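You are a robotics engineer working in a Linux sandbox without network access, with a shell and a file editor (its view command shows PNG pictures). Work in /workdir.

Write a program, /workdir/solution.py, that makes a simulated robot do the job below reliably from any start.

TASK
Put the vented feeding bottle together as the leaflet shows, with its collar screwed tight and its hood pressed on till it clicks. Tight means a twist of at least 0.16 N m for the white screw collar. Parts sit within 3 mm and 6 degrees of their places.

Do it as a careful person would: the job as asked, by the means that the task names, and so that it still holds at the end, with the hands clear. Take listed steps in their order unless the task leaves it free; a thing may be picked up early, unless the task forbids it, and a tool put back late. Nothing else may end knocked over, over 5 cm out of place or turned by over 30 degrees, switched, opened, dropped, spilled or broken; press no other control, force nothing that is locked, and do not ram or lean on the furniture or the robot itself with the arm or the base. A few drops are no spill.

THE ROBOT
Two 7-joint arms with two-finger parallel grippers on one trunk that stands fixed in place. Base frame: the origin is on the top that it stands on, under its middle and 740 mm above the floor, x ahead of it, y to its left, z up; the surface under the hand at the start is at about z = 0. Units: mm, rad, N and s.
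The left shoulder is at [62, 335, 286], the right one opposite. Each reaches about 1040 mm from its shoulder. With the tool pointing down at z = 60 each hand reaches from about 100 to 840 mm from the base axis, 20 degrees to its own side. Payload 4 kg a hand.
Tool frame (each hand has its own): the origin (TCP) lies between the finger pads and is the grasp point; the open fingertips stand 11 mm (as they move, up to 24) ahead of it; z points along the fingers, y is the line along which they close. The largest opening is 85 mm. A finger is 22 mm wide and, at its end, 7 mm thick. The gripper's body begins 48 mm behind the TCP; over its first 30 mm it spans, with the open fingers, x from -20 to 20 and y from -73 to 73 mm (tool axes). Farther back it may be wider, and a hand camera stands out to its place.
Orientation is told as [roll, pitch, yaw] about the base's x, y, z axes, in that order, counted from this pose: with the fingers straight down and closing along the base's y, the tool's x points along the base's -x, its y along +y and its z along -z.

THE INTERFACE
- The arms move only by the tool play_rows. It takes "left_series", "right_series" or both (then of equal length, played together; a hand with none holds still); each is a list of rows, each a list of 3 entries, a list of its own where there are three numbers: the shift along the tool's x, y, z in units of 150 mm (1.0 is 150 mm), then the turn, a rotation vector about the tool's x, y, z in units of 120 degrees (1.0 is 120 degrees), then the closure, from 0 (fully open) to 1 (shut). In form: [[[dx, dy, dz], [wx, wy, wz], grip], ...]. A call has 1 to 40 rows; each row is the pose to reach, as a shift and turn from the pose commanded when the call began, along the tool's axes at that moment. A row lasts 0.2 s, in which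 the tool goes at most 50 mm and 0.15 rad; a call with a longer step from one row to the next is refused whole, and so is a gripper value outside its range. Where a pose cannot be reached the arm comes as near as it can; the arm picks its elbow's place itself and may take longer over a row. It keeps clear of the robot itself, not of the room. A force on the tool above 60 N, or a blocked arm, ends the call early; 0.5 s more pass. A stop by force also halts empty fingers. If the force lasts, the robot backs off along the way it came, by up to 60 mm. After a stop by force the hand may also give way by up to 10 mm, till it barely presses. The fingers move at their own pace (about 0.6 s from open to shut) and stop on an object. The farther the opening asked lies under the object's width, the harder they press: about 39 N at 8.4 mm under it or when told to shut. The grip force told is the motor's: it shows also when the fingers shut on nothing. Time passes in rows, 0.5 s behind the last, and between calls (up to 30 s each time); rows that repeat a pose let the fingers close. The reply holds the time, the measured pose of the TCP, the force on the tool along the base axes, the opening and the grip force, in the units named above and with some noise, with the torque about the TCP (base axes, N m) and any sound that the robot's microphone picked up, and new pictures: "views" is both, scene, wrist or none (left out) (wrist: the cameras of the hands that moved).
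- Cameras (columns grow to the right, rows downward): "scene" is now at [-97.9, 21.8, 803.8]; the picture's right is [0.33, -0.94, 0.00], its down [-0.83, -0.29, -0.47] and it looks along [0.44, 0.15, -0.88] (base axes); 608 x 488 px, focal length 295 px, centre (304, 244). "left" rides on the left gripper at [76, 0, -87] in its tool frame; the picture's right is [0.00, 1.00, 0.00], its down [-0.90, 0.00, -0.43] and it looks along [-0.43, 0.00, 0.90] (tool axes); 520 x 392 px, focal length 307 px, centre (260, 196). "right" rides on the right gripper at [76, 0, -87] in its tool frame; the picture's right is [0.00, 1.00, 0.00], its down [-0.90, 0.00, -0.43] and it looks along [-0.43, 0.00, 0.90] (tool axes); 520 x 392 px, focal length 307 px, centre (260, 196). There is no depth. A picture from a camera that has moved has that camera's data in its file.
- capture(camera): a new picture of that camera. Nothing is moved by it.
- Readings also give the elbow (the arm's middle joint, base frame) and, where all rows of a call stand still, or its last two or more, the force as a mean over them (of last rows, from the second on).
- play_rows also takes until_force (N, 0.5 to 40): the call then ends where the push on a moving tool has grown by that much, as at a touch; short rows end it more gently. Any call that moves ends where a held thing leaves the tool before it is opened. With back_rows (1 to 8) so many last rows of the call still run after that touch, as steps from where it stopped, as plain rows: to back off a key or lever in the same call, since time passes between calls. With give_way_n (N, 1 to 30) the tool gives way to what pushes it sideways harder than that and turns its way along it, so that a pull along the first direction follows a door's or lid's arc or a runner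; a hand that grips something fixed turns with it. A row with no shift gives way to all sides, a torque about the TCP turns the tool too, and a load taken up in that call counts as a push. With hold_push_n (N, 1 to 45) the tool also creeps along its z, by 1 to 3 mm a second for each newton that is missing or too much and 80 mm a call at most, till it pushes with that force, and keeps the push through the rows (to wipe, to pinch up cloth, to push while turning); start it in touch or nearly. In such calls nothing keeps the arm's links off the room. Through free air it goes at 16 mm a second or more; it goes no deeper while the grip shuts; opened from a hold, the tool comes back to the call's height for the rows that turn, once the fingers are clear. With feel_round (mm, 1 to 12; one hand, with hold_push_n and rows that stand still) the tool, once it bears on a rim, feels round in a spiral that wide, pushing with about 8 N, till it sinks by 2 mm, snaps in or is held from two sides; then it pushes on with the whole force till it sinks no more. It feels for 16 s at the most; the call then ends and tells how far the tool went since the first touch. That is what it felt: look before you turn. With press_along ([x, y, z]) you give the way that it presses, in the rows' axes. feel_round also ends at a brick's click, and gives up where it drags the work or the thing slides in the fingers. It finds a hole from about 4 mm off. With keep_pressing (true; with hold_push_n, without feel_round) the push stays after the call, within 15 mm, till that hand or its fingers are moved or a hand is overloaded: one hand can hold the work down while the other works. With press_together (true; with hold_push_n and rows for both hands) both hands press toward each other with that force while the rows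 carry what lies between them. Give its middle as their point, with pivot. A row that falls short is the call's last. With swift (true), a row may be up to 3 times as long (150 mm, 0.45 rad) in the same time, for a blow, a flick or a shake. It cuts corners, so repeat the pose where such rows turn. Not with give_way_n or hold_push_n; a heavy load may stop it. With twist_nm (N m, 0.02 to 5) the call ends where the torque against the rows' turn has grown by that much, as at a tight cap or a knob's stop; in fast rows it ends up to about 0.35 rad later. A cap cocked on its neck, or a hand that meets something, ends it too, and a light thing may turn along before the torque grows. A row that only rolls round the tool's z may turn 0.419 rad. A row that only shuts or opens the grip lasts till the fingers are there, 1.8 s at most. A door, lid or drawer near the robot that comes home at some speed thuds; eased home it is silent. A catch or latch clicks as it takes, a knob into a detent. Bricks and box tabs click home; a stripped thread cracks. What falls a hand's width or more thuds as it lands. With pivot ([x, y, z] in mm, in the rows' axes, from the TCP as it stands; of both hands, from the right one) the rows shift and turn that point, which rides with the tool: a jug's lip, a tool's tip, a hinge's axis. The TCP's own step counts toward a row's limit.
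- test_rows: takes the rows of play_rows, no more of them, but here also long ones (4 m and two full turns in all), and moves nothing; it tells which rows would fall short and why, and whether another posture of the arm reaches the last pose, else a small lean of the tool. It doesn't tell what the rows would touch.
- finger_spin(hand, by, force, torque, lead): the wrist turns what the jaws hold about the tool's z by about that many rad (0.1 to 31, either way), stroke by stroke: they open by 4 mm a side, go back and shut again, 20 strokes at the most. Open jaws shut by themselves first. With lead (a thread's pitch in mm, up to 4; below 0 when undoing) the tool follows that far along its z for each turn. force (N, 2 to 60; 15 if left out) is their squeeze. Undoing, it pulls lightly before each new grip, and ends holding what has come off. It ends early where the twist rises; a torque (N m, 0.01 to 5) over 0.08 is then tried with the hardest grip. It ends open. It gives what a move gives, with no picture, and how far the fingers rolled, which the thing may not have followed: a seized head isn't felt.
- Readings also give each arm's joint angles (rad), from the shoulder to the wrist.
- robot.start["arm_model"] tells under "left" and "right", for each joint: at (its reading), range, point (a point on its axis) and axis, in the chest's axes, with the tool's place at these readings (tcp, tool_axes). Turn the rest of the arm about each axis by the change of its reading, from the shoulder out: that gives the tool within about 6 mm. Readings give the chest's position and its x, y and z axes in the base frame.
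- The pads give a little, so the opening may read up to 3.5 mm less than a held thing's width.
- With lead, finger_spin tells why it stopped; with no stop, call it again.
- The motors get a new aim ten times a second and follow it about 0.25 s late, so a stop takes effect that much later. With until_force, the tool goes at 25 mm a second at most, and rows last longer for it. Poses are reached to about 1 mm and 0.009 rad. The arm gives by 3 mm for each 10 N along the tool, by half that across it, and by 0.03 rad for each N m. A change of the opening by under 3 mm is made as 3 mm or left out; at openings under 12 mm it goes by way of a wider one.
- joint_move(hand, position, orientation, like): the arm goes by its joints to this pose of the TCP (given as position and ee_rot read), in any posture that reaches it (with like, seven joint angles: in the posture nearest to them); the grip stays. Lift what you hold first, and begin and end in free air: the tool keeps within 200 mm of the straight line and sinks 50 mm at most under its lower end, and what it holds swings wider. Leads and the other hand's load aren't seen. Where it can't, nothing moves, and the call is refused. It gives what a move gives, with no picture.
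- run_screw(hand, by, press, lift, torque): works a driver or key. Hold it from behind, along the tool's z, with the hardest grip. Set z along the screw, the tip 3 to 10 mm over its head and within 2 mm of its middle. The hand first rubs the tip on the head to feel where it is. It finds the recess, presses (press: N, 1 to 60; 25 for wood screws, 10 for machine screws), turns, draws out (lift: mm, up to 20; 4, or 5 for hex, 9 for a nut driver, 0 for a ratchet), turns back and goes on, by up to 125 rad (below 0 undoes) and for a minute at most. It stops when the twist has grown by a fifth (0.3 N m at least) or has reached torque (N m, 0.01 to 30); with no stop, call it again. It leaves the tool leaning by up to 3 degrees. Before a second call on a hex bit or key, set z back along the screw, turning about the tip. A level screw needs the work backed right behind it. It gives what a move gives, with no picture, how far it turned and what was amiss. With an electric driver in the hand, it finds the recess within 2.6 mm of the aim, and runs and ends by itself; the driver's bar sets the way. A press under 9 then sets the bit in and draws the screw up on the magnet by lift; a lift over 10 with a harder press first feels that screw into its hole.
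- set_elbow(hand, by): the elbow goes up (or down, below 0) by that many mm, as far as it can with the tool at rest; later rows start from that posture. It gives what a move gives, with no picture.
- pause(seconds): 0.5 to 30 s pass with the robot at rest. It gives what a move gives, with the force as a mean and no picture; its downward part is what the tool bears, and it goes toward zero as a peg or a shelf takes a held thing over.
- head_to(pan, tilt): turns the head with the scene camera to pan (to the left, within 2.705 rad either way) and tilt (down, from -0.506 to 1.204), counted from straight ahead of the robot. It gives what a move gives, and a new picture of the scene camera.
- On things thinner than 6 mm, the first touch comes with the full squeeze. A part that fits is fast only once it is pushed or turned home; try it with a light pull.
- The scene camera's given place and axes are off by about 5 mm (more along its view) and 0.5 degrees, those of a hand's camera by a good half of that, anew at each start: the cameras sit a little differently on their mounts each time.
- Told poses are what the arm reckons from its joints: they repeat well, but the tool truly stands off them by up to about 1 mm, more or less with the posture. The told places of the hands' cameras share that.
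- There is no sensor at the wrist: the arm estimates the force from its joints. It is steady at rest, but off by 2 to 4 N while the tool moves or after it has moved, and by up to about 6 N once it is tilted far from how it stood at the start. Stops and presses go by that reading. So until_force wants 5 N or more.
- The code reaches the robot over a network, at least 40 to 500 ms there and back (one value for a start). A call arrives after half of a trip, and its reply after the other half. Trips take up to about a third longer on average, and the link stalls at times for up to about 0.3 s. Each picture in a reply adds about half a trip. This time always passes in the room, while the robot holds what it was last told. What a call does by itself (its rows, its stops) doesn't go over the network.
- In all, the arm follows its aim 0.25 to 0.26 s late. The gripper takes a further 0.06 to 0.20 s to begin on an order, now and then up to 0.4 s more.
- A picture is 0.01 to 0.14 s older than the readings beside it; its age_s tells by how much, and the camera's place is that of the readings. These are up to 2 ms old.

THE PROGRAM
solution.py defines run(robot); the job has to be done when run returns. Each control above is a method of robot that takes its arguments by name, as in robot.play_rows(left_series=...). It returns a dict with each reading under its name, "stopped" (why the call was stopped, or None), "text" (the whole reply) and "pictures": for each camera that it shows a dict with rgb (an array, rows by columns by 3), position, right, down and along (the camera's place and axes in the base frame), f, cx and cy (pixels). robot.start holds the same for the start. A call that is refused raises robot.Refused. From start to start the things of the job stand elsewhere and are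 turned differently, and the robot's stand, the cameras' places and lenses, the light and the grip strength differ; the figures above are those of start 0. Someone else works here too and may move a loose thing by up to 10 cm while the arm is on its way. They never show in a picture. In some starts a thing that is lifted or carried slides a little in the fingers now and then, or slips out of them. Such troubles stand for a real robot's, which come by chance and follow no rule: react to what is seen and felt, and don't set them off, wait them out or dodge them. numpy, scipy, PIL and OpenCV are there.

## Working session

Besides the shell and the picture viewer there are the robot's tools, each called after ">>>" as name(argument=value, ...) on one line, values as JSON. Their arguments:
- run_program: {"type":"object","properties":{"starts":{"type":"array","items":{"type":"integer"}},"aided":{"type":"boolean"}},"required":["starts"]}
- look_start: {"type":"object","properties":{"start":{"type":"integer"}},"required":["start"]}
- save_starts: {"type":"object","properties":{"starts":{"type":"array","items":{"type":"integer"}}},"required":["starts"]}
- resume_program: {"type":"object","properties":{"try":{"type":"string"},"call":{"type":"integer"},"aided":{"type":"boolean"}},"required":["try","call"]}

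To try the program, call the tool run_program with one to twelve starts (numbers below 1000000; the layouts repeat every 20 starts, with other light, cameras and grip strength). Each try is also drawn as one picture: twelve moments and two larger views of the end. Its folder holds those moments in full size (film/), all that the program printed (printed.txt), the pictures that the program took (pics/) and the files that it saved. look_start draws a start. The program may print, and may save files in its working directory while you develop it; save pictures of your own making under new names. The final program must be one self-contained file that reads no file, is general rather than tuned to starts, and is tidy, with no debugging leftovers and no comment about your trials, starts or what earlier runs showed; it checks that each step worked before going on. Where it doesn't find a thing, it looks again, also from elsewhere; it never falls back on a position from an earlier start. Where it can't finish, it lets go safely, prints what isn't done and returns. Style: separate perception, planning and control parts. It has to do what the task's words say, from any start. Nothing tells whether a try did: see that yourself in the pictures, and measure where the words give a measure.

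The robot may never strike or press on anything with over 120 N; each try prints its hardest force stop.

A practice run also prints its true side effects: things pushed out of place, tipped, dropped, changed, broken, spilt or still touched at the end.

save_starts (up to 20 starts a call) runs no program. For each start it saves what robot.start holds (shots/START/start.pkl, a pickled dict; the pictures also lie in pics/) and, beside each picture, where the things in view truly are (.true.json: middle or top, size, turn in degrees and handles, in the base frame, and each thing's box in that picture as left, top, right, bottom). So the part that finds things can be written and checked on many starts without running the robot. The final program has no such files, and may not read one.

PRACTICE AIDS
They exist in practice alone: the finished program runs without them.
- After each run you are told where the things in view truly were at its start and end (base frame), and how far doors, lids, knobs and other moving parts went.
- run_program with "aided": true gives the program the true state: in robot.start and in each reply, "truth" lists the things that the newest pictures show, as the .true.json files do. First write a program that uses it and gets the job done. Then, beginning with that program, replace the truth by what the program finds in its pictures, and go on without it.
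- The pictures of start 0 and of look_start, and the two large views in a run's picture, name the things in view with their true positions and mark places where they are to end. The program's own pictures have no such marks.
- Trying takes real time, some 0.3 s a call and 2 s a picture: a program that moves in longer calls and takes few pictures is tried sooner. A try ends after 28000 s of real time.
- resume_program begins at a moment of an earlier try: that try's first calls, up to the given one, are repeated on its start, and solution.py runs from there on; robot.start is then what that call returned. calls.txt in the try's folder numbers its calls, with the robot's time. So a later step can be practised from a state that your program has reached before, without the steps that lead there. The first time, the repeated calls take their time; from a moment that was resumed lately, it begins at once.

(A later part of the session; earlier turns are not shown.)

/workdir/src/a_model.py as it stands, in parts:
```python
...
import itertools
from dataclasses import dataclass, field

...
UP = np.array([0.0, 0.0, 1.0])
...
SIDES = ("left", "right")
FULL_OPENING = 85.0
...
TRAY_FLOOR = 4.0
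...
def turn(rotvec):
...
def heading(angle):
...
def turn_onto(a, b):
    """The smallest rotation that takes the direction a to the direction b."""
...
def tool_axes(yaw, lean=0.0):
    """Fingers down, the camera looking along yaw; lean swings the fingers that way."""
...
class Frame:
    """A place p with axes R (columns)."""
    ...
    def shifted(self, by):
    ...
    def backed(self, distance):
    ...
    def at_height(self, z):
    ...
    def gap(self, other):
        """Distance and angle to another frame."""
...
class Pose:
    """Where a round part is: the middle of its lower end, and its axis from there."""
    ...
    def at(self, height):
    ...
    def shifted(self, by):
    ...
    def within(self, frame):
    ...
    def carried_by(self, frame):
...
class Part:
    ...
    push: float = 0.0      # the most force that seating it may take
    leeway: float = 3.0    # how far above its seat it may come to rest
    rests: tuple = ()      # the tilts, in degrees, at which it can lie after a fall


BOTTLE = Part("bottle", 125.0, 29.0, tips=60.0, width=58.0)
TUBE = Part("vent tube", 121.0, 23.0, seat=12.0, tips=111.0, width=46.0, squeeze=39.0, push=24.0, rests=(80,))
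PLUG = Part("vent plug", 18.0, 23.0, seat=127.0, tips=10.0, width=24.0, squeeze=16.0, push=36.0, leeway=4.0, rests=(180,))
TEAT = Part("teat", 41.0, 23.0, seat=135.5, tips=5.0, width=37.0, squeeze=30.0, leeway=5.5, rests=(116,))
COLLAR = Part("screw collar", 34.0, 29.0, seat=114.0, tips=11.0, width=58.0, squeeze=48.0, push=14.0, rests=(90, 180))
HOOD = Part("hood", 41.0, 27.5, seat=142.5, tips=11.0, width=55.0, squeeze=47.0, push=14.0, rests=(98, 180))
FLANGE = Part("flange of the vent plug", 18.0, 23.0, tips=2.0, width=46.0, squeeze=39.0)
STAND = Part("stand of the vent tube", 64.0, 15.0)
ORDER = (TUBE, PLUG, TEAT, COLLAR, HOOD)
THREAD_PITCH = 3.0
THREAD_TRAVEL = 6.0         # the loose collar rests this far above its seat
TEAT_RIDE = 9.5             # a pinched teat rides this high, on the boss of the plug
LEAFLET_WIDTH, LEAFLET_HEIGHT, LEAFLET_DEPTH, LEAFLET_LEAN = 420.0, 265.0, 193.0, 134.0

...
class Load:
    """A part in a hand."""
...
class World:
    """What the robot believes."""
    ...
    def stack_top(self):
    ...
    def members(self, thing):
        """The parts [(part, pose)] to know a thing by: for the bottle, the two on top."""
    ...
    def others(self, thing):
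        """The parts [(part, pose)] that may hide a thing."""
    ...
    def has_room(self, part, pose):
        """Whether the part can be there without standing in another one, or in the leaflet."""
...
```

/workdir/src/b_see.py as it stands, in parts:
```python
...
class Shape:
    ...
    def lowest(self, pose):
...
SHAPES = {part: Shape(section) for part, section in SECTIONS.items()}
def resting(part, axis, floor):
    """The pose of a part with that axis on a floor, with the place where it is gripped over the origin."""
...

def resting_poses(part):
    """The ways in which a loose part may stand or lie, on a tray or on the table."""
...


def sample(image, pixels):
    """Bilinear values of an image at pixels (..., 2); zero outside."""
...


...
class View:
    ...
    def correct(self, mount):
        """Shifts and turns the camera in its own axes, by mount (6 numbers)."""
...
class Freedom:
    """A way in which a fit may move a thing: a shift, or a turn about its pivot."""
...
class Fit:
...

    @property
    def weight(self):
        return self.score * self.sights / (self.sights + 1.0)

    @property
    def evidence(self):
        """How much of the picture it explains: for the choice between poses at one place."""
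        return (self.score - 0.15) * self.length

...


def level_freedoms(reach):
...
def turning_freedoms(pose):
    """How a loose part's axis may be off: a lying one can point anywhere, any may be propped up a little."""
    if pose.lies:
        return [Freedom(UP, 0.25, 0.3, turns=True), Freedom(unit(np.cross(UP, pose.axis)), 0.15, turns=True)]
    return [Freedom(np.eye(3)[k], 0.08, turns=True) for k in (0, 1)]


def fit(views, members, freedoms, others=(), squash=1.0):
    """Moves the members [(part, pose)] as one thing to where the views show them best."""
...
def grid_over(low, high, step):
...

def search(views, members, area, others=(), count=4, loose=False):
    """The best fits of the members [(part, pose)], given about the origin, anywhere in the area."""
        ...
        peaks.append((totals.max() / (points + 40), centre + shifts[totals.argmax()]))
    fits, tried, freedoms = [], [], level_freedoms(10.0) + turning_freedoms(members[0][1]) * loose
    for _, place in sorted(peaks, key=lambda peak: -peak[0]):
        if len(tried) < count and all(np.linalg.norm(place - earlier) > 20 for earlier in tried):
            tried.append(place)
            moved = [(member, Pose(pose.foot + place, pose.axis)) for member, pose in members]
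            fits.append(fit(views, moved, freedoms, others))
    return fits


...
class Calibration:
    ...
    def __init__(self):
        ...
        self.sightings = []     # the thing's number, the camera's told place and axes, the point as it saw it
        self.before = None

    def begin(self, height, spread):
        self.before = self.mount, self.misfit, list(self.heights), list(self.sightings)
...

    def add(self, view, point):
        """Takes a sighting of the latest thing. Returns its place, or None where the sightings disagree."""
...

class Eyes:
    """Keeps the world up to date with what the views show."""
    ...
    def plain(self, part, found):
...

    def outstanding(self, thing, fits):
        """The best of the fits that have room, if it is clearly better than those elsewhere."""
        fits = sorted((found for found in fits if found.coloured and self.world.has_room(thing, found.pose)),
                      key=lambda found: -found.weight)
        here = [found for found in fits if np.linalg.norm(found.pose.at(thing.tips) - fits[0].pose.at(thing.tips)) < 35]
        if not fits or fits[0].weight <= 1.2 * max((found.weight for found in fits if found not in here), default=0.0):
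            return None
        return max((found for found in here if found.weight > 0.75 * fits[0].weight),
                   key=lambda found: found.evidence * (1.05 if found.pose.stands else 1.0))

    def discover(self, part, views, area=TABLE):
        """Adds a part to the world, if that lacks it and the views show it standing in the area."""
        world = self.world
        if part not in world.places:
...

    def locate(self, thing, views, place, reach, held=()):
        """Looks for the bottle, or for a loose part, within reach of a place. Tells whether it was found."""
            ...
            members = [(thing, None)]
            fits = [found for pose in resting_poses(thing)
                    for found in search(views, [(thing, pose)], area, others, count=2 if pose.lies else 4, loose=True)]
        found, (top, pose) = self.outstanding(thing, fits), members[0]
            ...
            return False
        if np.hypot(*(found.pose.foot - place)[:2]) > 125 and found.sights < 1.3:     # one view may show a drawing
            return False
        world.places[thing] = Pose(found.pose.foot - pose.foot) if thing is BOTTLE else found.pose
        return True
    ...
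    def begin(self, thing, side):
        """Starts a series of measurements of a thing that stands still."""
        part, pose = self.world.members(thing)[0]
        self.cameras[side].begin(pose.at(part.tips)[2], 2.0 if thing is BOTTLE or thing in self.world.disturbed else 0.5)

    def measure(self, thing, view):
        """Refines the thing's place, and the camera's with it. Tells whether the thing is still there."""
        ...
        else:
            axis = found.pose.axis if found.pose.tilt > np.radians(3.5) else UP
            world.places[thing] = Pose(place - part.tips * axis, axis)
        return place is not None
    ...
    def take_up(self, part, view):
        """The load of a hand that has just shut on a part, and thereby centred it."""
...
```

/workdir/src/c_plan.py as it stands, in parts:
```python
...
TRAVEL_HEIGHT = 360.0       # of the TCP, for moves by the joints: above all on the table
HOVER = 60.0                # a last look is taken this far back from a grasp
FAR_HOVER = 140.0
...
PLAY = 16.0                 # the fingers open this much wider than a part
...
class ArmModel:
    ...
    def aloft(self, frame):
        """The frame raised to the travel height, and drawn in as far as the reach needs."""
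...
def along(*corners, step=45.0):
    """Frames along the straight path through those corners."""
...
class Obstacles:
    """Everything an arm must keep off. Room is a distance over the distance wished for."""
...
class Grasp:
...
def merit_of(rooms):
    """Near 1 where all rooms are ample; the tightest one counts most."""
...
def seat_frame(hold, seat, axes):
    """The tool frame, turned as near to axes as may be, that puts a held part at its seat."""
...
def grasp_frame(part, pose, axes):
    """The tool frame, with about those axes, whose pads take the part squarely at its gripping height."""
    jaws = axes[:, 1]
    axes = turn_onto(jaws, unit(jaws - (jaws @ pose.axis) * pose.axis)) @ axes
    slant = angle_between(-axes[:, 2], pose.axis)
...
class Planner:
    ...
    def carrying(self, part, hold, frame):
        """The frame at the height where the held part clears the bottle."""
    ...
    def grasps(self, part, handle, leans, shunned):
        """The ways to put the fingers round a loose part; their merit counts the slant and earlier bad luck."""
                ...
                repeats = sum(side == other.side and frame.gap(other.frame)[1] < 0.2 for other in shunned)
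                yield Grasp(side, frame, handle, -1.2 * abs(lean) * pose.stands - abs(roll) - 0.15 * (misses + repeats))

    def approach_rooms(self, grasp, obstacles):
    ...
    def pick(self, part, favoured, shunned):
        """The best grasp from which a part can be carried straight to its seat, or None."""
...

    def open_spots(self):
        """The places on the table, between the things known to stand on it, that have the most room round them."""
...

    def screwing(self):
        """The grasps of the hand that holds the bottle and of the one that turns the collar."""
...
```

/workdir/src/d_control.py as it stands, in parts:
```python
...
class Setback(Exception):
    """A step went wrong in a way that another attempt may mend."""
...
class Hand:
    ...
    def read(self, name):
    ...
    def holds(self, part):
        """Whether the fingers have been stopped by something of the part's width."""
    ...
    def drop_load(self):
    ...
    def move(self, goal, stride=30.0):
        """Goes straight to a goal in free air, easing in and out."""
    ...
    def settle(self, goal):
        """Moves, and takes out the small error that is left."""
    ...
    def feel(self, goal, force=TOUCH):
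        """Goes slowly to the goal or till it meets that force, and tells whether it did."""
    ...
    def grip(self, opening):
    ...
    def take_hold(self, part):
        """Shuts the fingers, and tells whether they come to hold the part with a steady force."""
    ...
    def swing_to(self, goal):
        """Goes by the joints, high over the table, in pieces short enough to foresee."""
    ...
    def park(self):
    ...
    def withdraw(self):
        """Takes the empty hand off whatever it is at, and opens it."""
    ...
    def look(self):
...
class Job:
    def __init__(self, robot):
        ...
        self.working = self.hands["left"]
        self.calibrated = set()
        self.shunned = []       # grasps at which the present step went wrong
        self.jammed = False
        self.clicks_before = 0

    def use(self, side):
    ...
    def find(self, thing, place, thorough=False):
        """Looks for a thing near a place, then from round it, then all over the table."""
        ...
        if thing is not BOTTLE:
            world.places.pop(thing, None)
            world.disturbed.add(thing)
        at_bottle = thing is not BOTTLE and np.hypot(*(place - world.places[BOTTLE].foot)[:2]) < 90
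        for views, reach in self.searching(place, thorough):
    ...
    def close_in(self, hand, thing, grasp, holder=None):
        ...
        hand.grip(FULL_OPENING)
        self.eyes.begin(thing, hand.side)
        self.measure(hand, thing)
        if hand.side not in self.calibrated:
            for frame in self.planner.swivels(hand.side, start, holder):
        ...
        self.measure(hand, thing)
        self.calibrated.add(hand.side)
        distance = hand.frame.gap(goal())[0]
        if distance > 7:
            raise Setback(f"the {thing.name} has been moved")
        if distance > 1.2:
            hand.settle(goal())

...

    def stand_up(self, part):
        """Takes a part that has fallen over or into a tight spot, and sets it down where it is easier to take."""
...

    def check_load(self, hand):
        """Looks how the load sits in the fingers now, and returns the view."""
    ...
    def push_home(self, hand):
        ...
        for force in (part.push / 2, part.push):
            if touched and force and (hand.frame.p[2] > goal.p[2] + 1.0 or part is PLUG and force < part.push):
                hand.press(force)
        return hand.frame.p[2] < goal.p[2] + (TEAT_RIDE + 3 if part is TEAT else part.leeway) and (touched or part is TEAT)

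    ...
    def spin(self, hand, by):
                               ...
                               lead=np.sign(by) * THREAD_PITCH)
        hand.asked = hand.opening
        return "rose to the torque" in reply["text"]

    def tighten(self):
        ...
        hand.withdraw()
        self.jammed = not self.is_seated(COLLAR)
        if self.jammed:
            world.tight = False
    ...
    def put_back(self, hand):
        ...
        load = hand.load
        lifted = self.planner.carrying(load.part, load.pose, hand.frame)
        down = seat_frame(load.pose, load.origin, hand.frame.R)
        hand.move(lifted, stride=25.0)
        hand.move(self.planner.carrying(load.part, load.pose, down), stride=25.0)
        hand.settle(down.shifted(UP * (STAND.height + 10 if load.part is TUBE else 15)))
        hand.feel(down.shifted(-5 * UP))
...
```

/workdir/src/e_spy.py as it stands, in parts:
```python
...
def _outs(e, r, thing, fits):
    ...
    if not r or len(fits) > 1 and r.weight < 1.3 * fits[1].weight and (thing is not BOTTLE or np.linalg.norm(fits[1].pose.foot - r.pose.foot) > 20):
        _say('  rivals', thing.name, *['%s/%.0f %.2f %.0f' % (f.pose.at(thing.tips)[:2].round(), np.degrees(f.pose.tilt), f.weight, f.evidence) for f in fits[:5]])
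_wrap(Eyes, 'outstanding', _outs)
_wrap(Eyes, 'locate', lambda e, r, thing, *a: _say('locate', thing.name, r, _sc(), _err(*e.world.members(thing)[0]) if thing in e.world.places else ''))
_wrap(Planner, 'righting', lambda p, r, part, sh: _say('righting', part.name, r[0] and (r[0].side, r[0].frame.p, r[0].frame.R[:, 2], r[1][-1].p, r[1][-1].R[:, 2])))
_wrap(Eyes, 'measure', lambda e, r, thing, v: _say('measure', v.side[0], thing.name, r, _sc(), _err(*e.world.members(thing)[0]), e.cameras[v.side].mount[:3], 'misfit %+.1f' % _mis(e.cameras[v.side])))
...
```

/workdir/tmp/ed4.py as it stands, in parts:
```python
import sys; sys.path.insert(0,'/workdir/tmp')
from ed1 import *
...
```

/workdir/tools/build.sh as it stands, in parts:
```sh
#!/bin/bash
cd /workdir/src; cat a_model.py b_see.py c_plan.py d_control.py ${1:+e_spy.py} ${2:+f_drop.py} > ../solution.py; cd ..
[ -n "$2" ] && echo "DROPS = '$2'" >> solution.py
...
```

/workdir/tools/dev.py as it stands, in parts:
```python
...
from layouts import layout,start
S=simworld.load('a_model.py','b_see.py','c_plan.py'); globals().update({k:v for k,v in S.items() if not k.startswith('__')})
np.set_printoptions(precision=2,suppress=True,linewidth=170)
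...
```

```bash
cd /workdir; export OMP_NUM_THREADS=1 OPENBLAS_NUM_THREADS=1; cp -r src src_v3; python3 - <<'E'
import sys; sys.path.insert(0,'/workdir/tmp'); from ed1 import *
sub('a_model.py','''    @property
    def stands(self):
        return self.tilt < 0.45
''','''    @property
    def stands(self):
        return self.tilt < 0.45

    @property
    def is_upside_down(self):
        return self.tilt > 2.35
''')
sub('a_model.py','rests=(80,)','rests=(85,)')
sub('a_model.py','rests=(116,)','rests=(118,)')
between('b_see.py','def resting_poses(part):','def sample(','''def resting_poses(part, step, propped=False):
    """The ways in which a loose part may stand or lie on a tray or the table, at headings a step (degrees) apart."""
    tilts = [0, *part.rests]
    tilts += [tilt + by for tilt in tilts for by in (-22, 22) if propped and 0 < tilt + by < 180]
    axes = [np.cos(tilt) * UP + np.sin(tilt) * heading(azimuth) for tilt in np.radians(tilts)
            for azimuth in np.radians(np.arange(0, 360, step if np.sin(tilt) > 0.1 else 360))]
    return [resting(part, axis, TRAY_FLOOR * 0.6) for axis in axes]


def is_borne(part, pose):
    """Whether the part is at a height where the table or a tray can bear it."""
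    return -5.0 < SHAPES[part].lowest(pose) < 16.0


''')
between('b_see.py','''    @property
    def evidence(self):''','''    @property
    def pose(self):''','')
sub('b_see.py','def search(views, members, area, others=(), count=4, loose=False):','def search(views, members, area, others=(), count=4):')
sub('b_see.py','''    fits, tried, freedoms = [], [], level_freedoms(10.0) + turning_freedoms(members[0][1]) * loose
    for _, place in sorted(peaks, key=lambda peak: -peak[0]):
        if len(tried) < count and all(np.linalg.norm(place - earlier) > 20 for earlier in tried):
            tried.append(place)
            moved = [(member, Pose(pose.foot + place, pose.axis)) for member, pose in members]
            fits.append(fit(views, moved, freedoms, others))
    return fits
''','''    places = apart([place for _, place in sorted(peaks, key=lambda peak: -peak[0])], 20.0, count)
    return [fit(views, [(member, pose.shifted(place)) for member, pose in members], level_freedoms(10.0), others)
            for place in places]


def search_loose(views, part, area, others):
    """Fits of a part in every way that it may have come to rest, at the likeliest places of the area."""
    rough = [found for pose in resting_poses(part, 30 if part is TUBE else 60) for found in search(views, [(part, pose)], area, others)]
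    places = [found.pose.at(part.tips) * [1, 1, 0] for found in sorted(rough, key=lambda found: -found.weight) if found.coloured]
    fits = [fit(views, [(part, pose.shifted(place))], level_freedoms(10.0) + [Freedom(UP, 3.0)] + turning_freedoms(pose), others)
            for rank, place in enumerate(apart(places, 35.0, 3)) for pose in resting_poses(part, 40, propped=rank < 2)]
    return [found for found in rough + fits if is_borne(part, found.pose)]
''')
sub('b_see.py','''def search(views, members''','''def apart(places, distance, count):
    """The first few of those places that keep a distance from each other."""
    chosen = []
    for place in places:
        if len(chosen) < count and all(np.linalg.norm(place - other) > distance for other in chosen):
            chosen.append(place)
    return chosen


def search(views, members''')
between('b_see.py','    def outstanding(self, thing, fits):','    def discover(','''    def outstanding(self, thing, fits):
        """The best of the fits that have room, if it is clearly better than those elsewhere."""
        fits = sorted((found for found in fits if found.coloured and self.world.has_room(thing, found.pose)),
                      key=lambda found: -found.weight)
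        here = [found for found in fits if np.linalg.norm(found.pose.at(thing.tips) - fits[0].pose.at(thing.tips)) < 35]
        if not fits or fits[0].weight <= 1.2 * max((found.weight for found in fits if found not in here), default=0.0):
            return None

        def evidence(found):    # a pose that shows more edges wins if those are there too
            return (found.score - BASE * fits[0].score) * found.length * (PRIOR if found.pose.tilt < 0.06 else 1.0)
        return max(here, key=evidence)

''')
sub('b_see.py','''            fits = [found for pose in resting_poses(thing)
                    for found in search(views, [(thing, pose)], area, others, count=2 if pose.lies else 4, loose=True)]''','''            fits = search_loose(views, thing, area, others)''')
sub('b_see.py','class Eyes:','BASE, PRIOR = 0.42, 1.06\n\n\nclass Eyes:')
sub('e_spy.py',"f.weight, f.evidence)","f.weight, f.length)")
E
cat > tmp/v3.py <<'E'
import sys; sys.path.insert(0,'/workdir/tools')
from dev import *
import glob,re
cases=[]
for r in sys.argv[2].split(','):
    L=load(r); a,b=r.split('_'); tr=open(f'/workdir/runs/{int(a):03d}_start{b}/trace.txt').read().splitlines()
    byn={e['n']:i for i,e in enumerate(L)}
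    seen=set()
    for l in tr:
        m=re.match(r'\s*(\d+) locate (vent tube|vent plug|teat|screw collar|hood) ',l)
        if not m: continue
        part=BY[m.group(2)]; i=byn.get(int(m.group(1)))
        if i is None: continue
        e=L[i]
        if KEY[part] not in e['now']: continue
        t=e['now'][KEY[part]]; c=np.array(t['centre'])
        if c[2]>70: continue
        idx=[i]
        if e['tag'][-1]=='views_from':
            while len(idx)<3 and L[idx[-1]-1]['tag'][-1] in('views_from','searching'): idx.append(idx[-1]-1)
        key=(part.name,tuple((c/4).round()),len(idx))
        if key in seen: continue
        seen.add(key)
        w=World(); w.fitted=list(ORDER[:e['fitted']]); w.places[BOTTLE]=true(e,BOTTLE); w.tight=part is HOOD
        for p in ORDER[e['fitted']:]:
            if p is not part: w.places[p]=true(e,p)
        w.places[STAND]=true(L[5],TUBE)
        vs=[]
        for k in idx: v=view(L[k]); v.correct(L[k]['mount']); vs.append(v)
        t0=time.time(); fits=search_loose(vs,part,np.array([c[:2]-110,c[:2]+150]),w.others(part))
        fits=[f for f in fits if f.coloured and w.has_room(part,f.pose)]
        cases.append((r,e['n'],part.name,t['tilt'],c,[(f.pose.foot,f.pose.axis,f.score,f.sights,f.length) for f in fits],time.time()-t0))
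import pickle; pickle.dump(cases,open(f'/workdir/tmp/cases{sys.argv[1]}.pkl','wb'))
E
cat > tmp/v4.py <<'E'
import sys; sys.path.insert(0,'/workdir/tools')
from dev import *
import pickle,glob
cases=sum([pickle.load(open(f,'rb')) for f in sorted(glob.glob('/workdir/tmp/cases?.pkl'))],[])
def go(base,prior,show):
    S['BASE'],S['PRIOR']=base,prior; E=Eyes(World()); E.world.has_room=lambda *a:True; bad=none=0
    for r,n,name,tilt,c,fs,dt in cases:
        part=BY[name]; f=E.outstanding(part,[Fit([Pose(a,b)],s,si,l,True) for a,b,s,si,l in fs])
        if not f or not E.plain(part,f): none+=1; show and print(r,n,name,tilt,'none',f and '%.2f/%.1f'%(f.score,f.sights)); continue
        err=f.pose.at(part.height/2)-c; wrong=abs(np.degrees(f.pose.tilt)-tilt)>12 or np.linalg.norm(err)>10; bad+=wrong
        if show and wrong: print(r,n,name,tilt,'WRONG %.0f %.2f/%.1f'%(np.degrees(f.pose.tilt),f.score,f.sights),err,'%.0fs'%dt)
    return bad,none
print(len(cases),np.mean([c[-1] for c in cases]))
for b in (0.3,0.36,0.42,0.5,0.6): print(b,[go(b,p,0) for p in (1,1.06,1.12,1.2)])
go(float(sys.argv[1]),float(sys.argv[2]),1)
E
(timeout 560 python3 tmp/v3.py 0 31_0,31_1,31_3,30_28,31_5 &  timeout 560 python3 tmp/v3.py 1 31_2,31_4,30_26,30_30,30_33; wait); python3 tmp/v4.py 0.42 1.06
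```

```text
61 3.0812899949120696
0.3 [(np.int64(9), 5), (np.int64(8), 5), (np.int64(8), 5), (np.int64(9), 5)]
0.36 [(np.int64(9), 5), (np.int64(8), 5), (np.int64(8), 5), (np.int64(7), 5)]
0.42 [(np.int64(9), 5), (np.int64(8), 5), (np.int64(8), 5), (np.int64(7), 5)]
0.5 [(np.int64(10), 5), (np.int64(8), 5), (np.int64(8), 5), (np.int64(8), 5)]
0.6 [(np.int64(11), 5), (np.int64(8), 5), (np.int64(7), 5), (np.int64(7), 5)]
31_0 163 teat 0 WRONG 2 0.83/1.0 [ 4.96  3.55 10.8 ] 3s
31_1 300 screw collar 151 WRONG 46 0.42/3.0 [-77.84  -6.46  18.31] 13s
31_5 93 vent plug 107 WRONG 142 0.51/1.0 [-2.61  5.58 -5.89] 1s
31_5 96 vent plug 107 WRONG 145 0.53/1.2 [-2.93  5.36 -5.1 ] 2s
31_5 104 vent plug 107 WRONG 158 0.43/2.1 [-1.52  1.6  -1.95] 2s
31_2 252 vent plug 0 none None
31_2 384 screw collar 159 none None
31_2 414 screw collar 159 WRONG 21 0.58/2.7 [ 0.56 -1.19  5.9 ] 12s
31_4 191 vent plug 180 none None
31_4 214 vent plug 0 none None
31_4 269 teat 0 WRONG 16 0.80/1.0 [1.96 4.8  5.01] 3s
31_4 624 hood 180 WRONG 157 0.97/1.0 [-3.91 -2.17  5.2 ] 3s
31_4 681 hood 0 none None
```

```bash
cd /workdir; export OMP_NUM_THREADS=1 OPENBLAS_NUM_THREADS=1; cat > tmp/v5.py <<'E'
import sys; sys.path.insert(0,'/workdir/tools')
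from dev import *
import pickle,glob
cases=sum([pickle.load(open(f,'rb')) for f in sorted(glob.glob('/workdir/tmp/cases?.pkl'))],[])
want=[a.split(':') for a in sys.argv[1:]]; it=[]
for r,n,name,tilt,c,fs,dt in cases:
    if [r,str(n)] in want:
        part=BY[name]; fits=sorted([Fit([Pose(a,b)],s,si,l,True) for a,b,s,si,l in fs],key=lambda f:-f.weight); out=[]; seen=set()
        for f in fits:
            err=f.pose.at(part.height/2)-c; k=(round(np.degrees(f.pose.tilt)/12),tuple((err/30).round()))
            if k not in seen and len(out)<5: seen.add(k); out.append('%.0f° %.2f/%.1f L%.0f %s'%(np.degrees(f.pose.tilt),f.score,f.sights,f.length,err.round()))
        print(r,n,name,tilt,c,' | '.join(out))
        e=[e for e in load(r) if e['n']==n][0]; v=view(e); v.correct(e['mount'])
        it.append((f'{r} {n} {tilt}',overlay(v,c+np.array([[35,0,0],[-35,0,0],[0,35,0],[0,-35,0]]),size=260)))
sheet(it,cols=5)
E
python3 tmp/v5.py 31_0:163 31_1:300 31_2:252 31_2:384 31_2:414 31_4:191 31_4:214 31_4:269 31_4:624 31_4:681
```

```text
31_0 163 teat 0 [ 321. -217.   21.] 1° 0.84/1.0 L347 [ 5.  4. 11.] | 86° 0.74/1.0 L266 [-3. -4. -1.] | 118° 0.59/1.0 L233 [-2. 11. -5.] | 26° 0.55/1.0 L375 [5. 8. 8.] | 143° 0.53/1.0 L309 [ 5. 15. -7.]
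31_1 300 screw collar 151 [218. -40.  30.] 46° 0.42/3.0 L2316 [-78.  -6.  18.] | 158° 0.40/3.0 L1618 [-88.   0.  -3.] | 57° 0.39/3.0 L2300 [-82.  -6.  14.] | 163° 0.39/3.0 L1554 [-86.   2.  -2.] | 23° 0.34/3.0 L2316 [-85.  -6.  -1.]
31_2 252 vent plug 0 [162. 418.   9.] 
31_2 384 screw collar 159 [252.  32.  24.] 118° 0.69/0.6 L276 [ 1. -3.  9.] | 93° 0.49/1.0 L581 [-111.  102.    7.] | 113° 0.67/0.5 L246 [ 3. -2.  6.] | 159° 0.65/0.5 L270 [-0. -1.  2.] | 148° 0.58/0.6 L312 [2. 2. 2.]
31_2 414 screw collar 159 [252.  32.  24.] 158° 0.66/2.6 L1412 [-0.  1.  1.] | 22° 0.58/2.6 L1977 [-0. -1.  6.] | 4° 0.50/2.6 L1959 [-1.  2. -5.] | 180° 0.50/2.6 L1354 [-2.  3. -5.] | 148° 0.43/2.6 L1307 [ 2. -2.  7.]
31_4 191 vent plug 180 [283. 274.  13.] 
31_4 214 vent plug 0 [ 377. -345.    9.] 
31_4 269 teat 0 [258.  15.  25.] 10° 0.80/1.0 L380 [-2.  2.  5.] | 21° 0.78/1.0 L380 [5. 5. 5.] | 0° 0.72/1.0 L396 [-1.  1. -2.] | 118° 0.57/1.0 L267 [-3. 10. -9.] | 55° 0.51/1.0 L349 [16. -4.  5.]
31_4 624 hood 180 [ 234. -369.   21.] 157° 0.97/1.0 L226 [-4. -2.  5.] | 176° 0.97/1.0 L226 [-1.  2.  3.] | 174° 0.96/1.0 L226 [-1.  1.  3.] | 112° 0.78/1.0 L261 [-4. -3.  3.] | 97° 0.72/1.0 L257 [-3. -2.  8.]
31_4 681 hood 0 [  60. -581. -719.] /workdir/tools/dev.py:17: RuntimeWarning: divide by zero encountered in scalar divide
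  im=cv2.warpAffine(v.rgb,M,(n,n),flags=cv2.INTER_CUBIC); im=np.clip(im*(gain or 200/np.percentile(im,98)),0,255).astype(np.uint8)
/workdir/tools/dev.py:17: RuntimeWarning: invalid value encountered in multiply
  im=cv2.warpAffine(v.rgb,M,(n,n),flags=cv2.INTER_CUBIC); im=np.clip(im*(gain or 200/np.percentile(im,98)),0,255).astype(np.uint8)
/workdir/tools/dev.py:17: RuntimeWarning: invalid value encountered in cast
  im=cv2.warpAffine(v.rgb,M,(n,n),flags=cv2.INTER_CUBIC); im=np.clip(im*(gain or 200/np.percentile(im,98)),0,255).astype(np.uint8)
```

View /workdir/tmp/a.png

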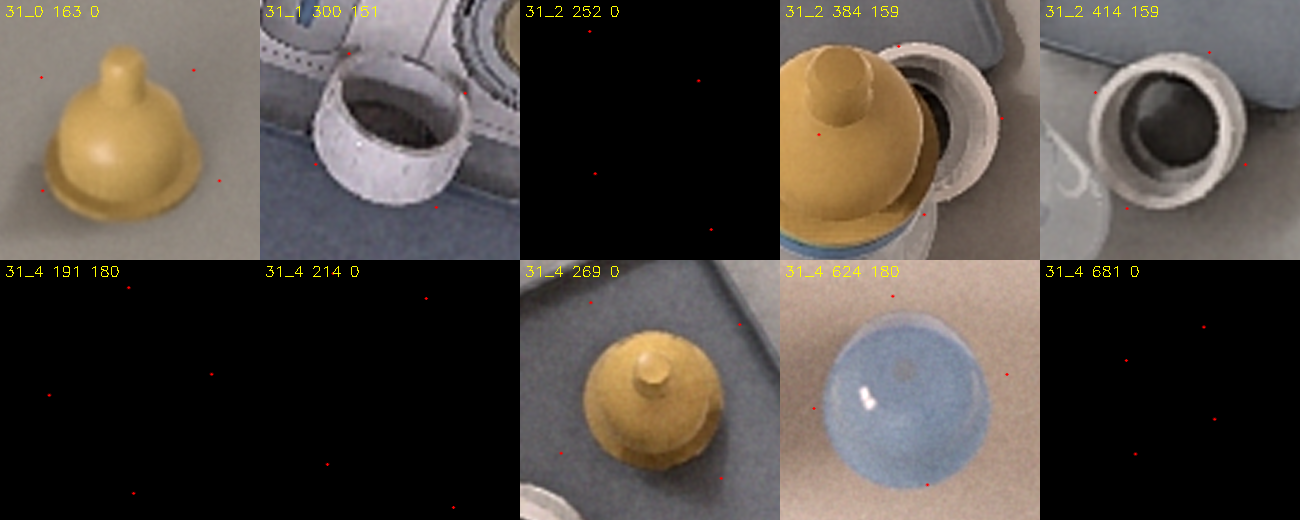

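```bash
cd /workdir; export OMP_NUM_THREADS=1 OPENBLAS_NUM_THREADS=1; python3 - <<'E'
import sys; sys.path.insert(0,'/workdir/tmp'); from ed1 import *
# ---- model
sub('a_model.py','''    leeway: float = 3.0    # how far above its seat it may come to rest
''','''    leeway: float = 3.0    # how far above its seat it may come to rest
    ride: float = 0.0      # how much higher it may stay till the fingers let it go
''')
sub('a_model.py','push=24.0, rests=(85,)','push=24.0, ride=7.0, rests=(85,)')
sub('a_model.py','leeway=5.5, rests=(118,)','leeway=5.5, ride=7.0, rests=(118,)')
sub('a_model.py','''TEAT_RIDE = 9.5             # a pinched teat rides this high, on the boss of the plug
''','')
sub('a_model.py','''STAND = Part(''','''SKIRT = Part("skirt of the vent plug", 18.0, 23.0, tips=13.0, width=33.0, squeeze=25.0)
STAND = Part(''')
sub('a_model.py','''    @property
    def is_upside_down(self):''','''    @property
    def is_level(self):
        return bool(np.sin(self.tilt) < 0.06)

    @property
    def is_upside_down(self):''')
# ---- perception
sub('b_see.py','BASE, PRIOR = 0.42, 1.06\n\n\n','')
between('b_see.py','        def evidence(found):','        return max(here','''        def evidence(found):    # a pose that shows more edges wins if those are there too
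            return (found.score - 0.55 * fits[0].score) * found.length * 1.2 ** found.pose.is_level * 1.05 ** found.pose.stands
''')
between('b_see.py','''        self.before = None

    def begin(self, height''','''    def add(self, view, point):''','''        self.keep()

    def keep(self):
        """Lets the latest series count for good."""
        self.kept = self.mount, self.misfit, tuple(self.heights), tuple(self.sightings)

    def forget(self):
        """Drops the latest series, unless it was kept."""
        self.mount, self.misfit = self.kept[:2]
        self.heights, self.sightings = map(list, self.kept[2:])

    def begin(self, height, spread):
        self.forget()
        self.heights.append((height, spread))

''')
sub('b_see.py','''        if np.hypot(*(found.pose.foot - place)[:2]) > 125 and found.sights < 1.3:     # one view may show a drawing
            return False
''','''        as_expected = found.pose.stands and found.pose.is_level and np.hypot(*(found.pose.foot - place)[:2]) < 125
        if not as_expected and found.sights < 1.3:      # one view may show a drawing, or mistake the tilt
            return False
''')
sub('b_see.py','''    def locate(self, thing, views''','''    def lose(self, part):
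        """Drops what was believed of a part, and what the cameras learned from it."""
        self.world.places.pop(part, None)
        self.world.disturbed.add(part)
        for camera in self.cameras.values():
            camera.forget()

    def locate(self, thing, views''')
sub('b_see.py','''        """Starts a series of measurements of a thing that stands still."""
        part, pose = self.world.members(thing)[0]
        self.cameras[side].begin(pose.at(part.tips)[2], 2.0 if thing is BOTTLE or thing in self.world.disturbed else 0.5)
''','''        """Starts a series of measurements of a thing that stands still. Tells whether the camera has had one before."""
        part, pose = self.world.members(thing)[0]
        spread = 2.0 if thing is BOTTLE else 3.0 if thing in self.world.disturbed else 0.5
        self.cameras[side].begin(pose.at(part.tips)[2], spread)
        return bool(self.cameras[side].sightings)

    def end(self, thing, side):
        """Ends a series; the camera goes on learning from it if the way the thing stands is certain."""
        if thing not in self.world.disturbed:
            self.cameras[side].keep()
''')
sub('b_see.py','''            axis = found.pose.axis if found.pose.tilt > np.radians(3.5) else UP
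''','''            axis = UP * np.sign(found.pose.axis[2]) if found.pose.is_level else found.pose.axis
''')
# ---- planning
sub('c_plan.py','''    jaws = axes[:, 1]
    axes = turn_onto(jaws''','''    if pose.is_upside_down:
        pose = Pose(pose.at(part.height), -pose.axis)
    jaws = axes[:, 1]
    axes = turn_onto(jaws''')
sub('c_plan.py','-1.2 * abs(lean) * pose.stands','-1.2 * abs(lean) * (not pose.lies)')
sub('c_plan.py','''        if pose.lies:
            yaws, rolls''','''        if pose.lies and not pose.is_upside_down:
            yaws, rolls''')
between('c_plan.py','    def open_spots(self):','    def screwing(self):','''    def open_spots(self, part):
        """The roomiest places on the table, between the things known to stand on it, and the part's own place."""
        world, obstacles = self.world, Obstacles(self.world, self.arms)
        homes = np.array([pose.foot for pose in world.homes.values()])
        known = np.vstack([homes, world.leaflet.p + LEAFLET_DEPTH * world.leaflet.R[:, 1]] + [arm.shoulder for arm in self.arms.values()])
        grid = [spot for spot in grid_over(known.min(axis=0)[:2], known.max(axis=0)[:2], 30.0)
                if np.linalg.norm(homes - spot, axis=1).min() > 125]        # clear of the trays
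        grid.sort(key=lambda spot: -min(obstacles.rooms(np.r_[spot[:2], 60.0, 1.0][None])))
        return apart(grid, 130.0, 4) + [world.homes[part].foot] * (part is not TUBE)

    def set_down(self, part, grasp, hold, lean, spots):
        """The merit and the path of the best way from a grasp to one of the spots, arriving with that lean."""
        best, arm, obstacles = (-np.inf, None), self.arms[grasp.side], self.obstacles(grasp.side, [part])
        high = max(self.world.stack_top() + 90, grasp.frame.p[2])
        for spot, yaw in itertools.product(spots, np.radians(np.arange(0, 360, 20))):
            axes = tool_axes(yaw, lean)
            down = Frame(resting(part, axes @ hold.axis, 0.0).foot + spot - axes @ hold.foot, axes)
            path = [grasp.frame.backed(50), grasp.frame.backed(50).at_height(high), down.at_height(high), down]
            for frames in ([down], along(*path, down.backed(FAR_HOVER), arm.aloft(down.backed(FAR_HOVER)))):
                rooms = self.rooms(grasp.side, frames, grasp.handle.width + PLAY, obstacles)
                if min(rooms) <= 0 or merit_of(rooms) <= best[0]:
                    break
            else:
                best = merit_of(rooms), path
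        return best

    def free_grasps(self, part, handle, leans, shunned):
        """The grasps on a fallen part that there is room for, the best first."""
        obstacles, free = {side: self.obstacles(side, [part]) for side in SIDES}, []
        for grasp in self.grasps(part, handle, leans, shunned):
            rooms = self.approach_rooms(grasp, obstacles[grasp.side])
            if min(rooms) > 0:
                free.append(replace(grasp, merit=grasp.merit + merit_of(rooms)))
        return sorted(free, key=lambda grasp: -grasp.merit)

    def righting(self, part, shunned):
        """A grasp, and a path from it, that set a fallen part down in the open and as upright as may be; or None."""
        options, best, spots, tried = [], (-np.inf, None), self.open_spots(part), set()
        for grasp in self.free_grasps(part, FLANGE if part is PLUG else part, range(-60, 49, 12), shunned):
            hold = self.world.places[part].within(grasp.frame)
            upright = np.arctan2(-hold.axis[0], -hold.axis[2])      # the lean at which the part would be so
            for lean in {np.clip(upright, -limit, min(limit, 0.75)) for limit in np.radians([30, 45, 60, 75])}:
                topples = np.interp(abs(upright - lean), [0, 0.5, 0.8, 0.9], [0, 0.2, 0.8, 3.5])
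                options.append((grasp.merit - topples - 0.2 * lean ** 2, grasp, hold, lean))
        for merit, grasp, hold, lean in sorted(options, key=lambda option: -option[0]):
            kind = grasp.side, round(lean, 1), round(np.arctan2(*grasp.frame.R[:2, 0]))
            if merit > best[0] and kind not in tried and len(tried) < 30:
                tried.add(kind)
                onward, path = self.set_down(part, grasp, hold, lean, spots)
                if path and merit + onward - 1 > best[0]:
                    best = merit + onward - 1, (grasp, path)
        return best[1]

    def meetings(self, part, grasp):
        """The ways, best first, in which the hand of that grasp can offer the part's top to the other one."""
        hold, other = self.world.places[part].within(grasp.frame), SIDES[grasp.side == "left"]
        obstacles, found = {side: self.obstacles(side) for side in SIDES}, []
        for x, skew, roll in itertools.product((350.0, 480.0), (-0.4, 0.0, 0.4), np.radians(np.arange(0, 360, 45))):
            yaw = self.arms[other].outward * np.pi / 2 + skew
            pose = Pose(np.array([x, 0.0, MEETING_HEIGHT]), heading(yaw))
            offer = seat_frame(hold, pose, turn(roll * pose.axis) @ tool_axes(yaw, np.pi / 2))
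            rooms = self.rooms(grasp.side, along(offer, offer.backed(FAR_HOVER)), FULL_OPENING, obstacles[grasp.side])
            for jaws in np.outer([1, -1], np.cross(pose.axis, offer.R[:, 1])):
                frame = grasp_frame(part, pose, np.c_[np.cross(pose.axis, jaws), jaws, -pose.axis])
                both = rooms + self.rooms(other, along(frame.backed(FAR_HOVER), frame), FULL_OPENING, obstacles[other])
                if min(both) > 0:
                    found.append((offer, Grasp(other, frame, part, merit_of(both)), pose.within(frame)))
        return sorted(found, key=lambda meeting: -meeting[1].merit)

    def turning_over(self, part, shunned):
        """For a part that stands on its head: a grasp, the frame at which it is offered to the other hand,
        that hand's grasp, and its path to the table; or None."""
        spots = self.open_spots(part)
        for grasp in self.free_grasps(part, SKIRT if part is PLUG else part, range(-36, 37, 12), shunned)[:6]:
            for offer, taking, hold in self.meetings(part, grasp)[:4]:
                _, path = self.set_down(part, taking, hold, 0.0, spots)
                if path:
                    return grasp, offer, taking, path
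        return None

''')
sub('c_plan.py','''HOVER = 60.0 ''','''MEETING_HEIGHT = 420.0      # where a part goes from hand to hand
HOVER = 60.0 ''')
sub('a_model.py','import dataclass, field','import dataclass, field, replace')
# ---- control
sub('d_control.py','''        self.calibrated = set()
''','')
sub('d_control.py','''        self.jammed = False
''','''        self.jammed = False
        self.screwed = 0.0      # how far the collar has been turned
''')
sub('d_control.py','''            world.places.pop(thing, None)
            world.disturbed.add(thing)
''','''            eyes.lose(thing)
''')
sub('d_control.py','''        self.eyes.begin(thing, hand.side)
        self.measure(hand, thing)
        if hand.side not in self.calibrated:''','''        calibrated = self.eyes.begin(thing, hand.side)
        self.measure(hand, thing)
        if not calibrated:''')
sub('d_control.py','''        self.calibrated.add(hand.side)
        distance = hand.frame.gap(goal())[0]
        if distance > 7:
            raise Setback(f"the {thing.name} has been moved")
''','''        distance = hand.frame.gap(goal())[0]
        if distance > 7:
            raise Setback(f"the {thing.name} has been moved")
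        self.eyes.end(thing, hand.side)
''')
between('d_control.py','    def stand_up(self, part):','    def check_load(','''    def lift_fallen(self, part, grasp):
        hand = self.seize(part, grasp)
        origin = self.world.places.pop(part)
        hand.load = Load(part, origin, origin.within(hand.frame), np.zeros(3))
        return hand

    def set_down(self, hand, path):
        """Takes the load along a path to the table, and looks how it stands there."""
        for frame in path[:-1] + [path[-1].shifted(UP * 20)]:
            hand.move(frame, stride=25.0)
        hand.feel(path[-1].shifted(-10 * UP))
        part, hand.load = hand.load.part, None
        hand.withdraw()
        self.find(part, path[-1].p)

    def stand_up(self, part):
        """Takes a part that has fallen over or into a tight spot, and sets it down where it is easier to take."""
        plan = self.planner.righting(part, self.shunned)
        if plan is None:
            raise Setback(f"no hand can take the {part.name}")
        grasp, path = plan
        self.set_down(self.lift_fallen(part, grasp), path)

    def turn_over(self, part):
        """Passes a part that stands on its head from hand to hand, and sets it down the right way up."""
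        plan = self.planner.turning_over(part, self.shunned)
        if plan is None:
            return self.stand_up(part)
        grasp, offer, taking, path = plan
        giver, taker = self.lift_fallen(part, grasp), self.hands[taking.side]
        giver.move(giver.frame.backed(50), stride=25.0)
        giver.swing_to(offer.backed(30))
        giver.settle(offer)
        if not giver.holds(grasp.handle):
            giver.drop_load()
        taker.swing_to(taking.frame.backed(FAR_HOVER))
        taker.asked = part.width + PLAY
        taker.settle(taking.frame.backed(40))
        taker.feel(taking.frame, 7.0)
        if not taker.take_hold(part):
            taker.grip(FULL_OPENING)
            taker.move(taking.frame.backed(FAR_HOVER))
            taker.park()
            raise Setback(f"the {part.name} didn't pass from hand to hand")
        held = giver.load.pose.carried_by(giver.frame).within(taker.frame)
        giver.load, taker.load, self.working = None, Load(part, self.world.homes[part], held, np.zeros(3)), taker
        giver.grip(FULL_OPENING)
        giver.move(offer.backed(FAR_HOVER))
        giver.park()
        self.set_down(taker, path)

    def take(self, part):
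        for _ in range(4):
            grasp = self.planner.pick(part, self.working.side, self.shunned)
            if grasp:
                break
            if self.world.places[part].is_upside_down:
                self.turn_over(part)
            else:
                self.stand_up(part)
        else:
            raise Setback(f"the {part.name} doesn't come to stand")
        hand = self.seize(part, grasp)
        hand.load = self.eyes.take_up(part, hand.look())
        if not hand.load:
            raise Setback(f"the {part.name} isn't seen in the fingers")
        del self.world.places[part]
        return hand

''')
sub('d_control.py','''goal.p[2] + 1.0 or part is PLUG''','''goal.p[2] + part.ride + 1.0 or part is PLUG''')
sub('d_control.py','''goal.p[2] + (TEAT_RIDE + 3 if part is TEAT else part.leeway) and''','''goal.p[2] + part.ride + part.leeway and''')
sub('d_control.py','''        hand.asked = hand.opening
        return "rose''','''        hand.asked = hand.opening
        self.screwed += reply["fingers rolled"]
        return "rose''')
sub('d_control.py','''        self.jammed = not self.is_seated(COLLAR)
''','''        self.jammed = not (self.is_seated(COLLAR) or abs(self.screwed / (2 * np.pi) * THREAD_PITCH - THREAD_TRAVEL) < 0.5)
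''')
sub('d_control.py','''        lifted = self.planner.carrying(load.part, load.pose, hand.frame)
        down = seat_frame(load.pose, load.origin, hand.frame.R)
        hand.move(lifted, stride=25.0)
''','''        down = seat_frame(load.pose, load.origin, hand.frame.R)
        lifted = self.planner.carrying(load.part, load.pose, hand.frame)
        hand.move(lifted if lifted.p[2] > hand.frame.p[2] else down.at_height(hand.frame.p[2]), stride=25.0)
''')
sub('e_spy.py',"""_wrap(Planner, 'righting', lambda p, r, part, sh: _say('righting', part.name, r[0] and (r[0].side, r[0].frame.p, r[0].frame.R[:, 2], r[1][-1].p, r[1][-1].R[:, 2])))""",
"""_wrap(Planner, 'righting', lambda p, r, part, sh: _say('righting', part.name, r and (r[0].side, r[0].frame.p, r[0].frame.R[:, 2], r[1][-1].p, r[1][-1].R[:, 2])))
_wrap(Planner, 'turning_over', lambda p, r, part, sh: _say('turning_over', part.name, r and (r[0].side, r[0].frame.R[:, 2], r[1].p, r[1].R[:, 0], r[2].merit, r[3][-1].p)))""")
E
cat tmp/p3.py; python3 - <<'E'
import re,glob
print([l for l in open(glob.glob('/workdir/runs/030_start20/calls.txt')[0]) if 'spin' in l])
E
grep -rh "rolled" runs/01*/printed.txt | head -3 | cut -c1-400
```

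```text
import sys,time; sys.path.insert(0,'tools')
from dev import *
from lib0 import to_rpy
def job(s):
    rng=np.random.default_rng(s+100*int(sys.argv[1])); W=simworld.true_world(S,layout(s)); W.homes=dict(W.places); P=Planner(start(s),W); out=[]; tm=0
    for part in ORDER:
        home=W.places.pop(part)
        for tilt in (0,)+part.rests:
            if part is TUBE and not tilt: continue
            while True:
                p=home.foot+rng.uniform(0,1.1)*(W.places[BOTTLE].foot-home.foot)+rng.normal(0,45,3); t=np.radians(tilt)
                pose=resting(part,np.cos(t)*UP+np.sin(t)*heading(rng.uniform(0,6.3)),2).shifted(p*[1,1,0])
                if W.has_room(part,pose) and all(np.hypot(*(pose.at(h)-q.foot)[:2])>(part.radius if h else 5)+o.radius for o,q in W.places.items() for h in (0,part.tips,part.height*0.6)) and np.hypot(*p[:2])>78: break
            W.places[part]=pose; t0=time.time(); txt='%s%d:'%(KEY[part][:2],tilt)
            for k in range(4):
                g=P.pick(part,'left',[])
                if g: txt+='P%.1f'%g.merit; break
                g,path=P.righting(part,[])
                if not g: txt+='NONE%s'%pose.at(part.tips)[:2].round(); break
                r=W.places[part].within(g.frame).carried_by(path[-1]); tl=np.degrees(r.tilt); txt+='R%.0f'%tl
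                ax=UP if tl<50 or part is PLUG and tl<80 else -UP if part is PLUG or tl>125 else unit(r.axis*[1,1,0])
                W.places[part]=resting(part,ax,4).shifted(r.at(part.tips)*[1,1,0])
            tm=max(tm,time.time()-t0); out.append(txt); del W.places[part]
        W.fitted.append(part)
    return '%2d '%s+' '.join(out)+' %.0fs'%tm
from multiprocessing import Pool
for o in Pool(2).imap(job,range(20)): print(o,flush=True)
['157 353.6 s finger_spin\n']
['t: 184.1', 'fingers rolled: 2.286', 'strokes: 3', 'stopped: the twist at the wrist rose to the torque asked for']
z 143.5 yaw -153 Fz -0.1 Mz 0.01 w 71.0 bottle:63/0/-126 teat:156/0/-173 collar:131/0/-46 hood:25/0/-122 ['fingers rolled: 2.286', 'strokes: 3', 'stopped: the twist at the wrist rose to the torque asked for']
['t: 195.4', 'fingers rolled: 0.0', 'strokes: 2', 'stopped: the twist at the wrist rose to the torque asked for']
```

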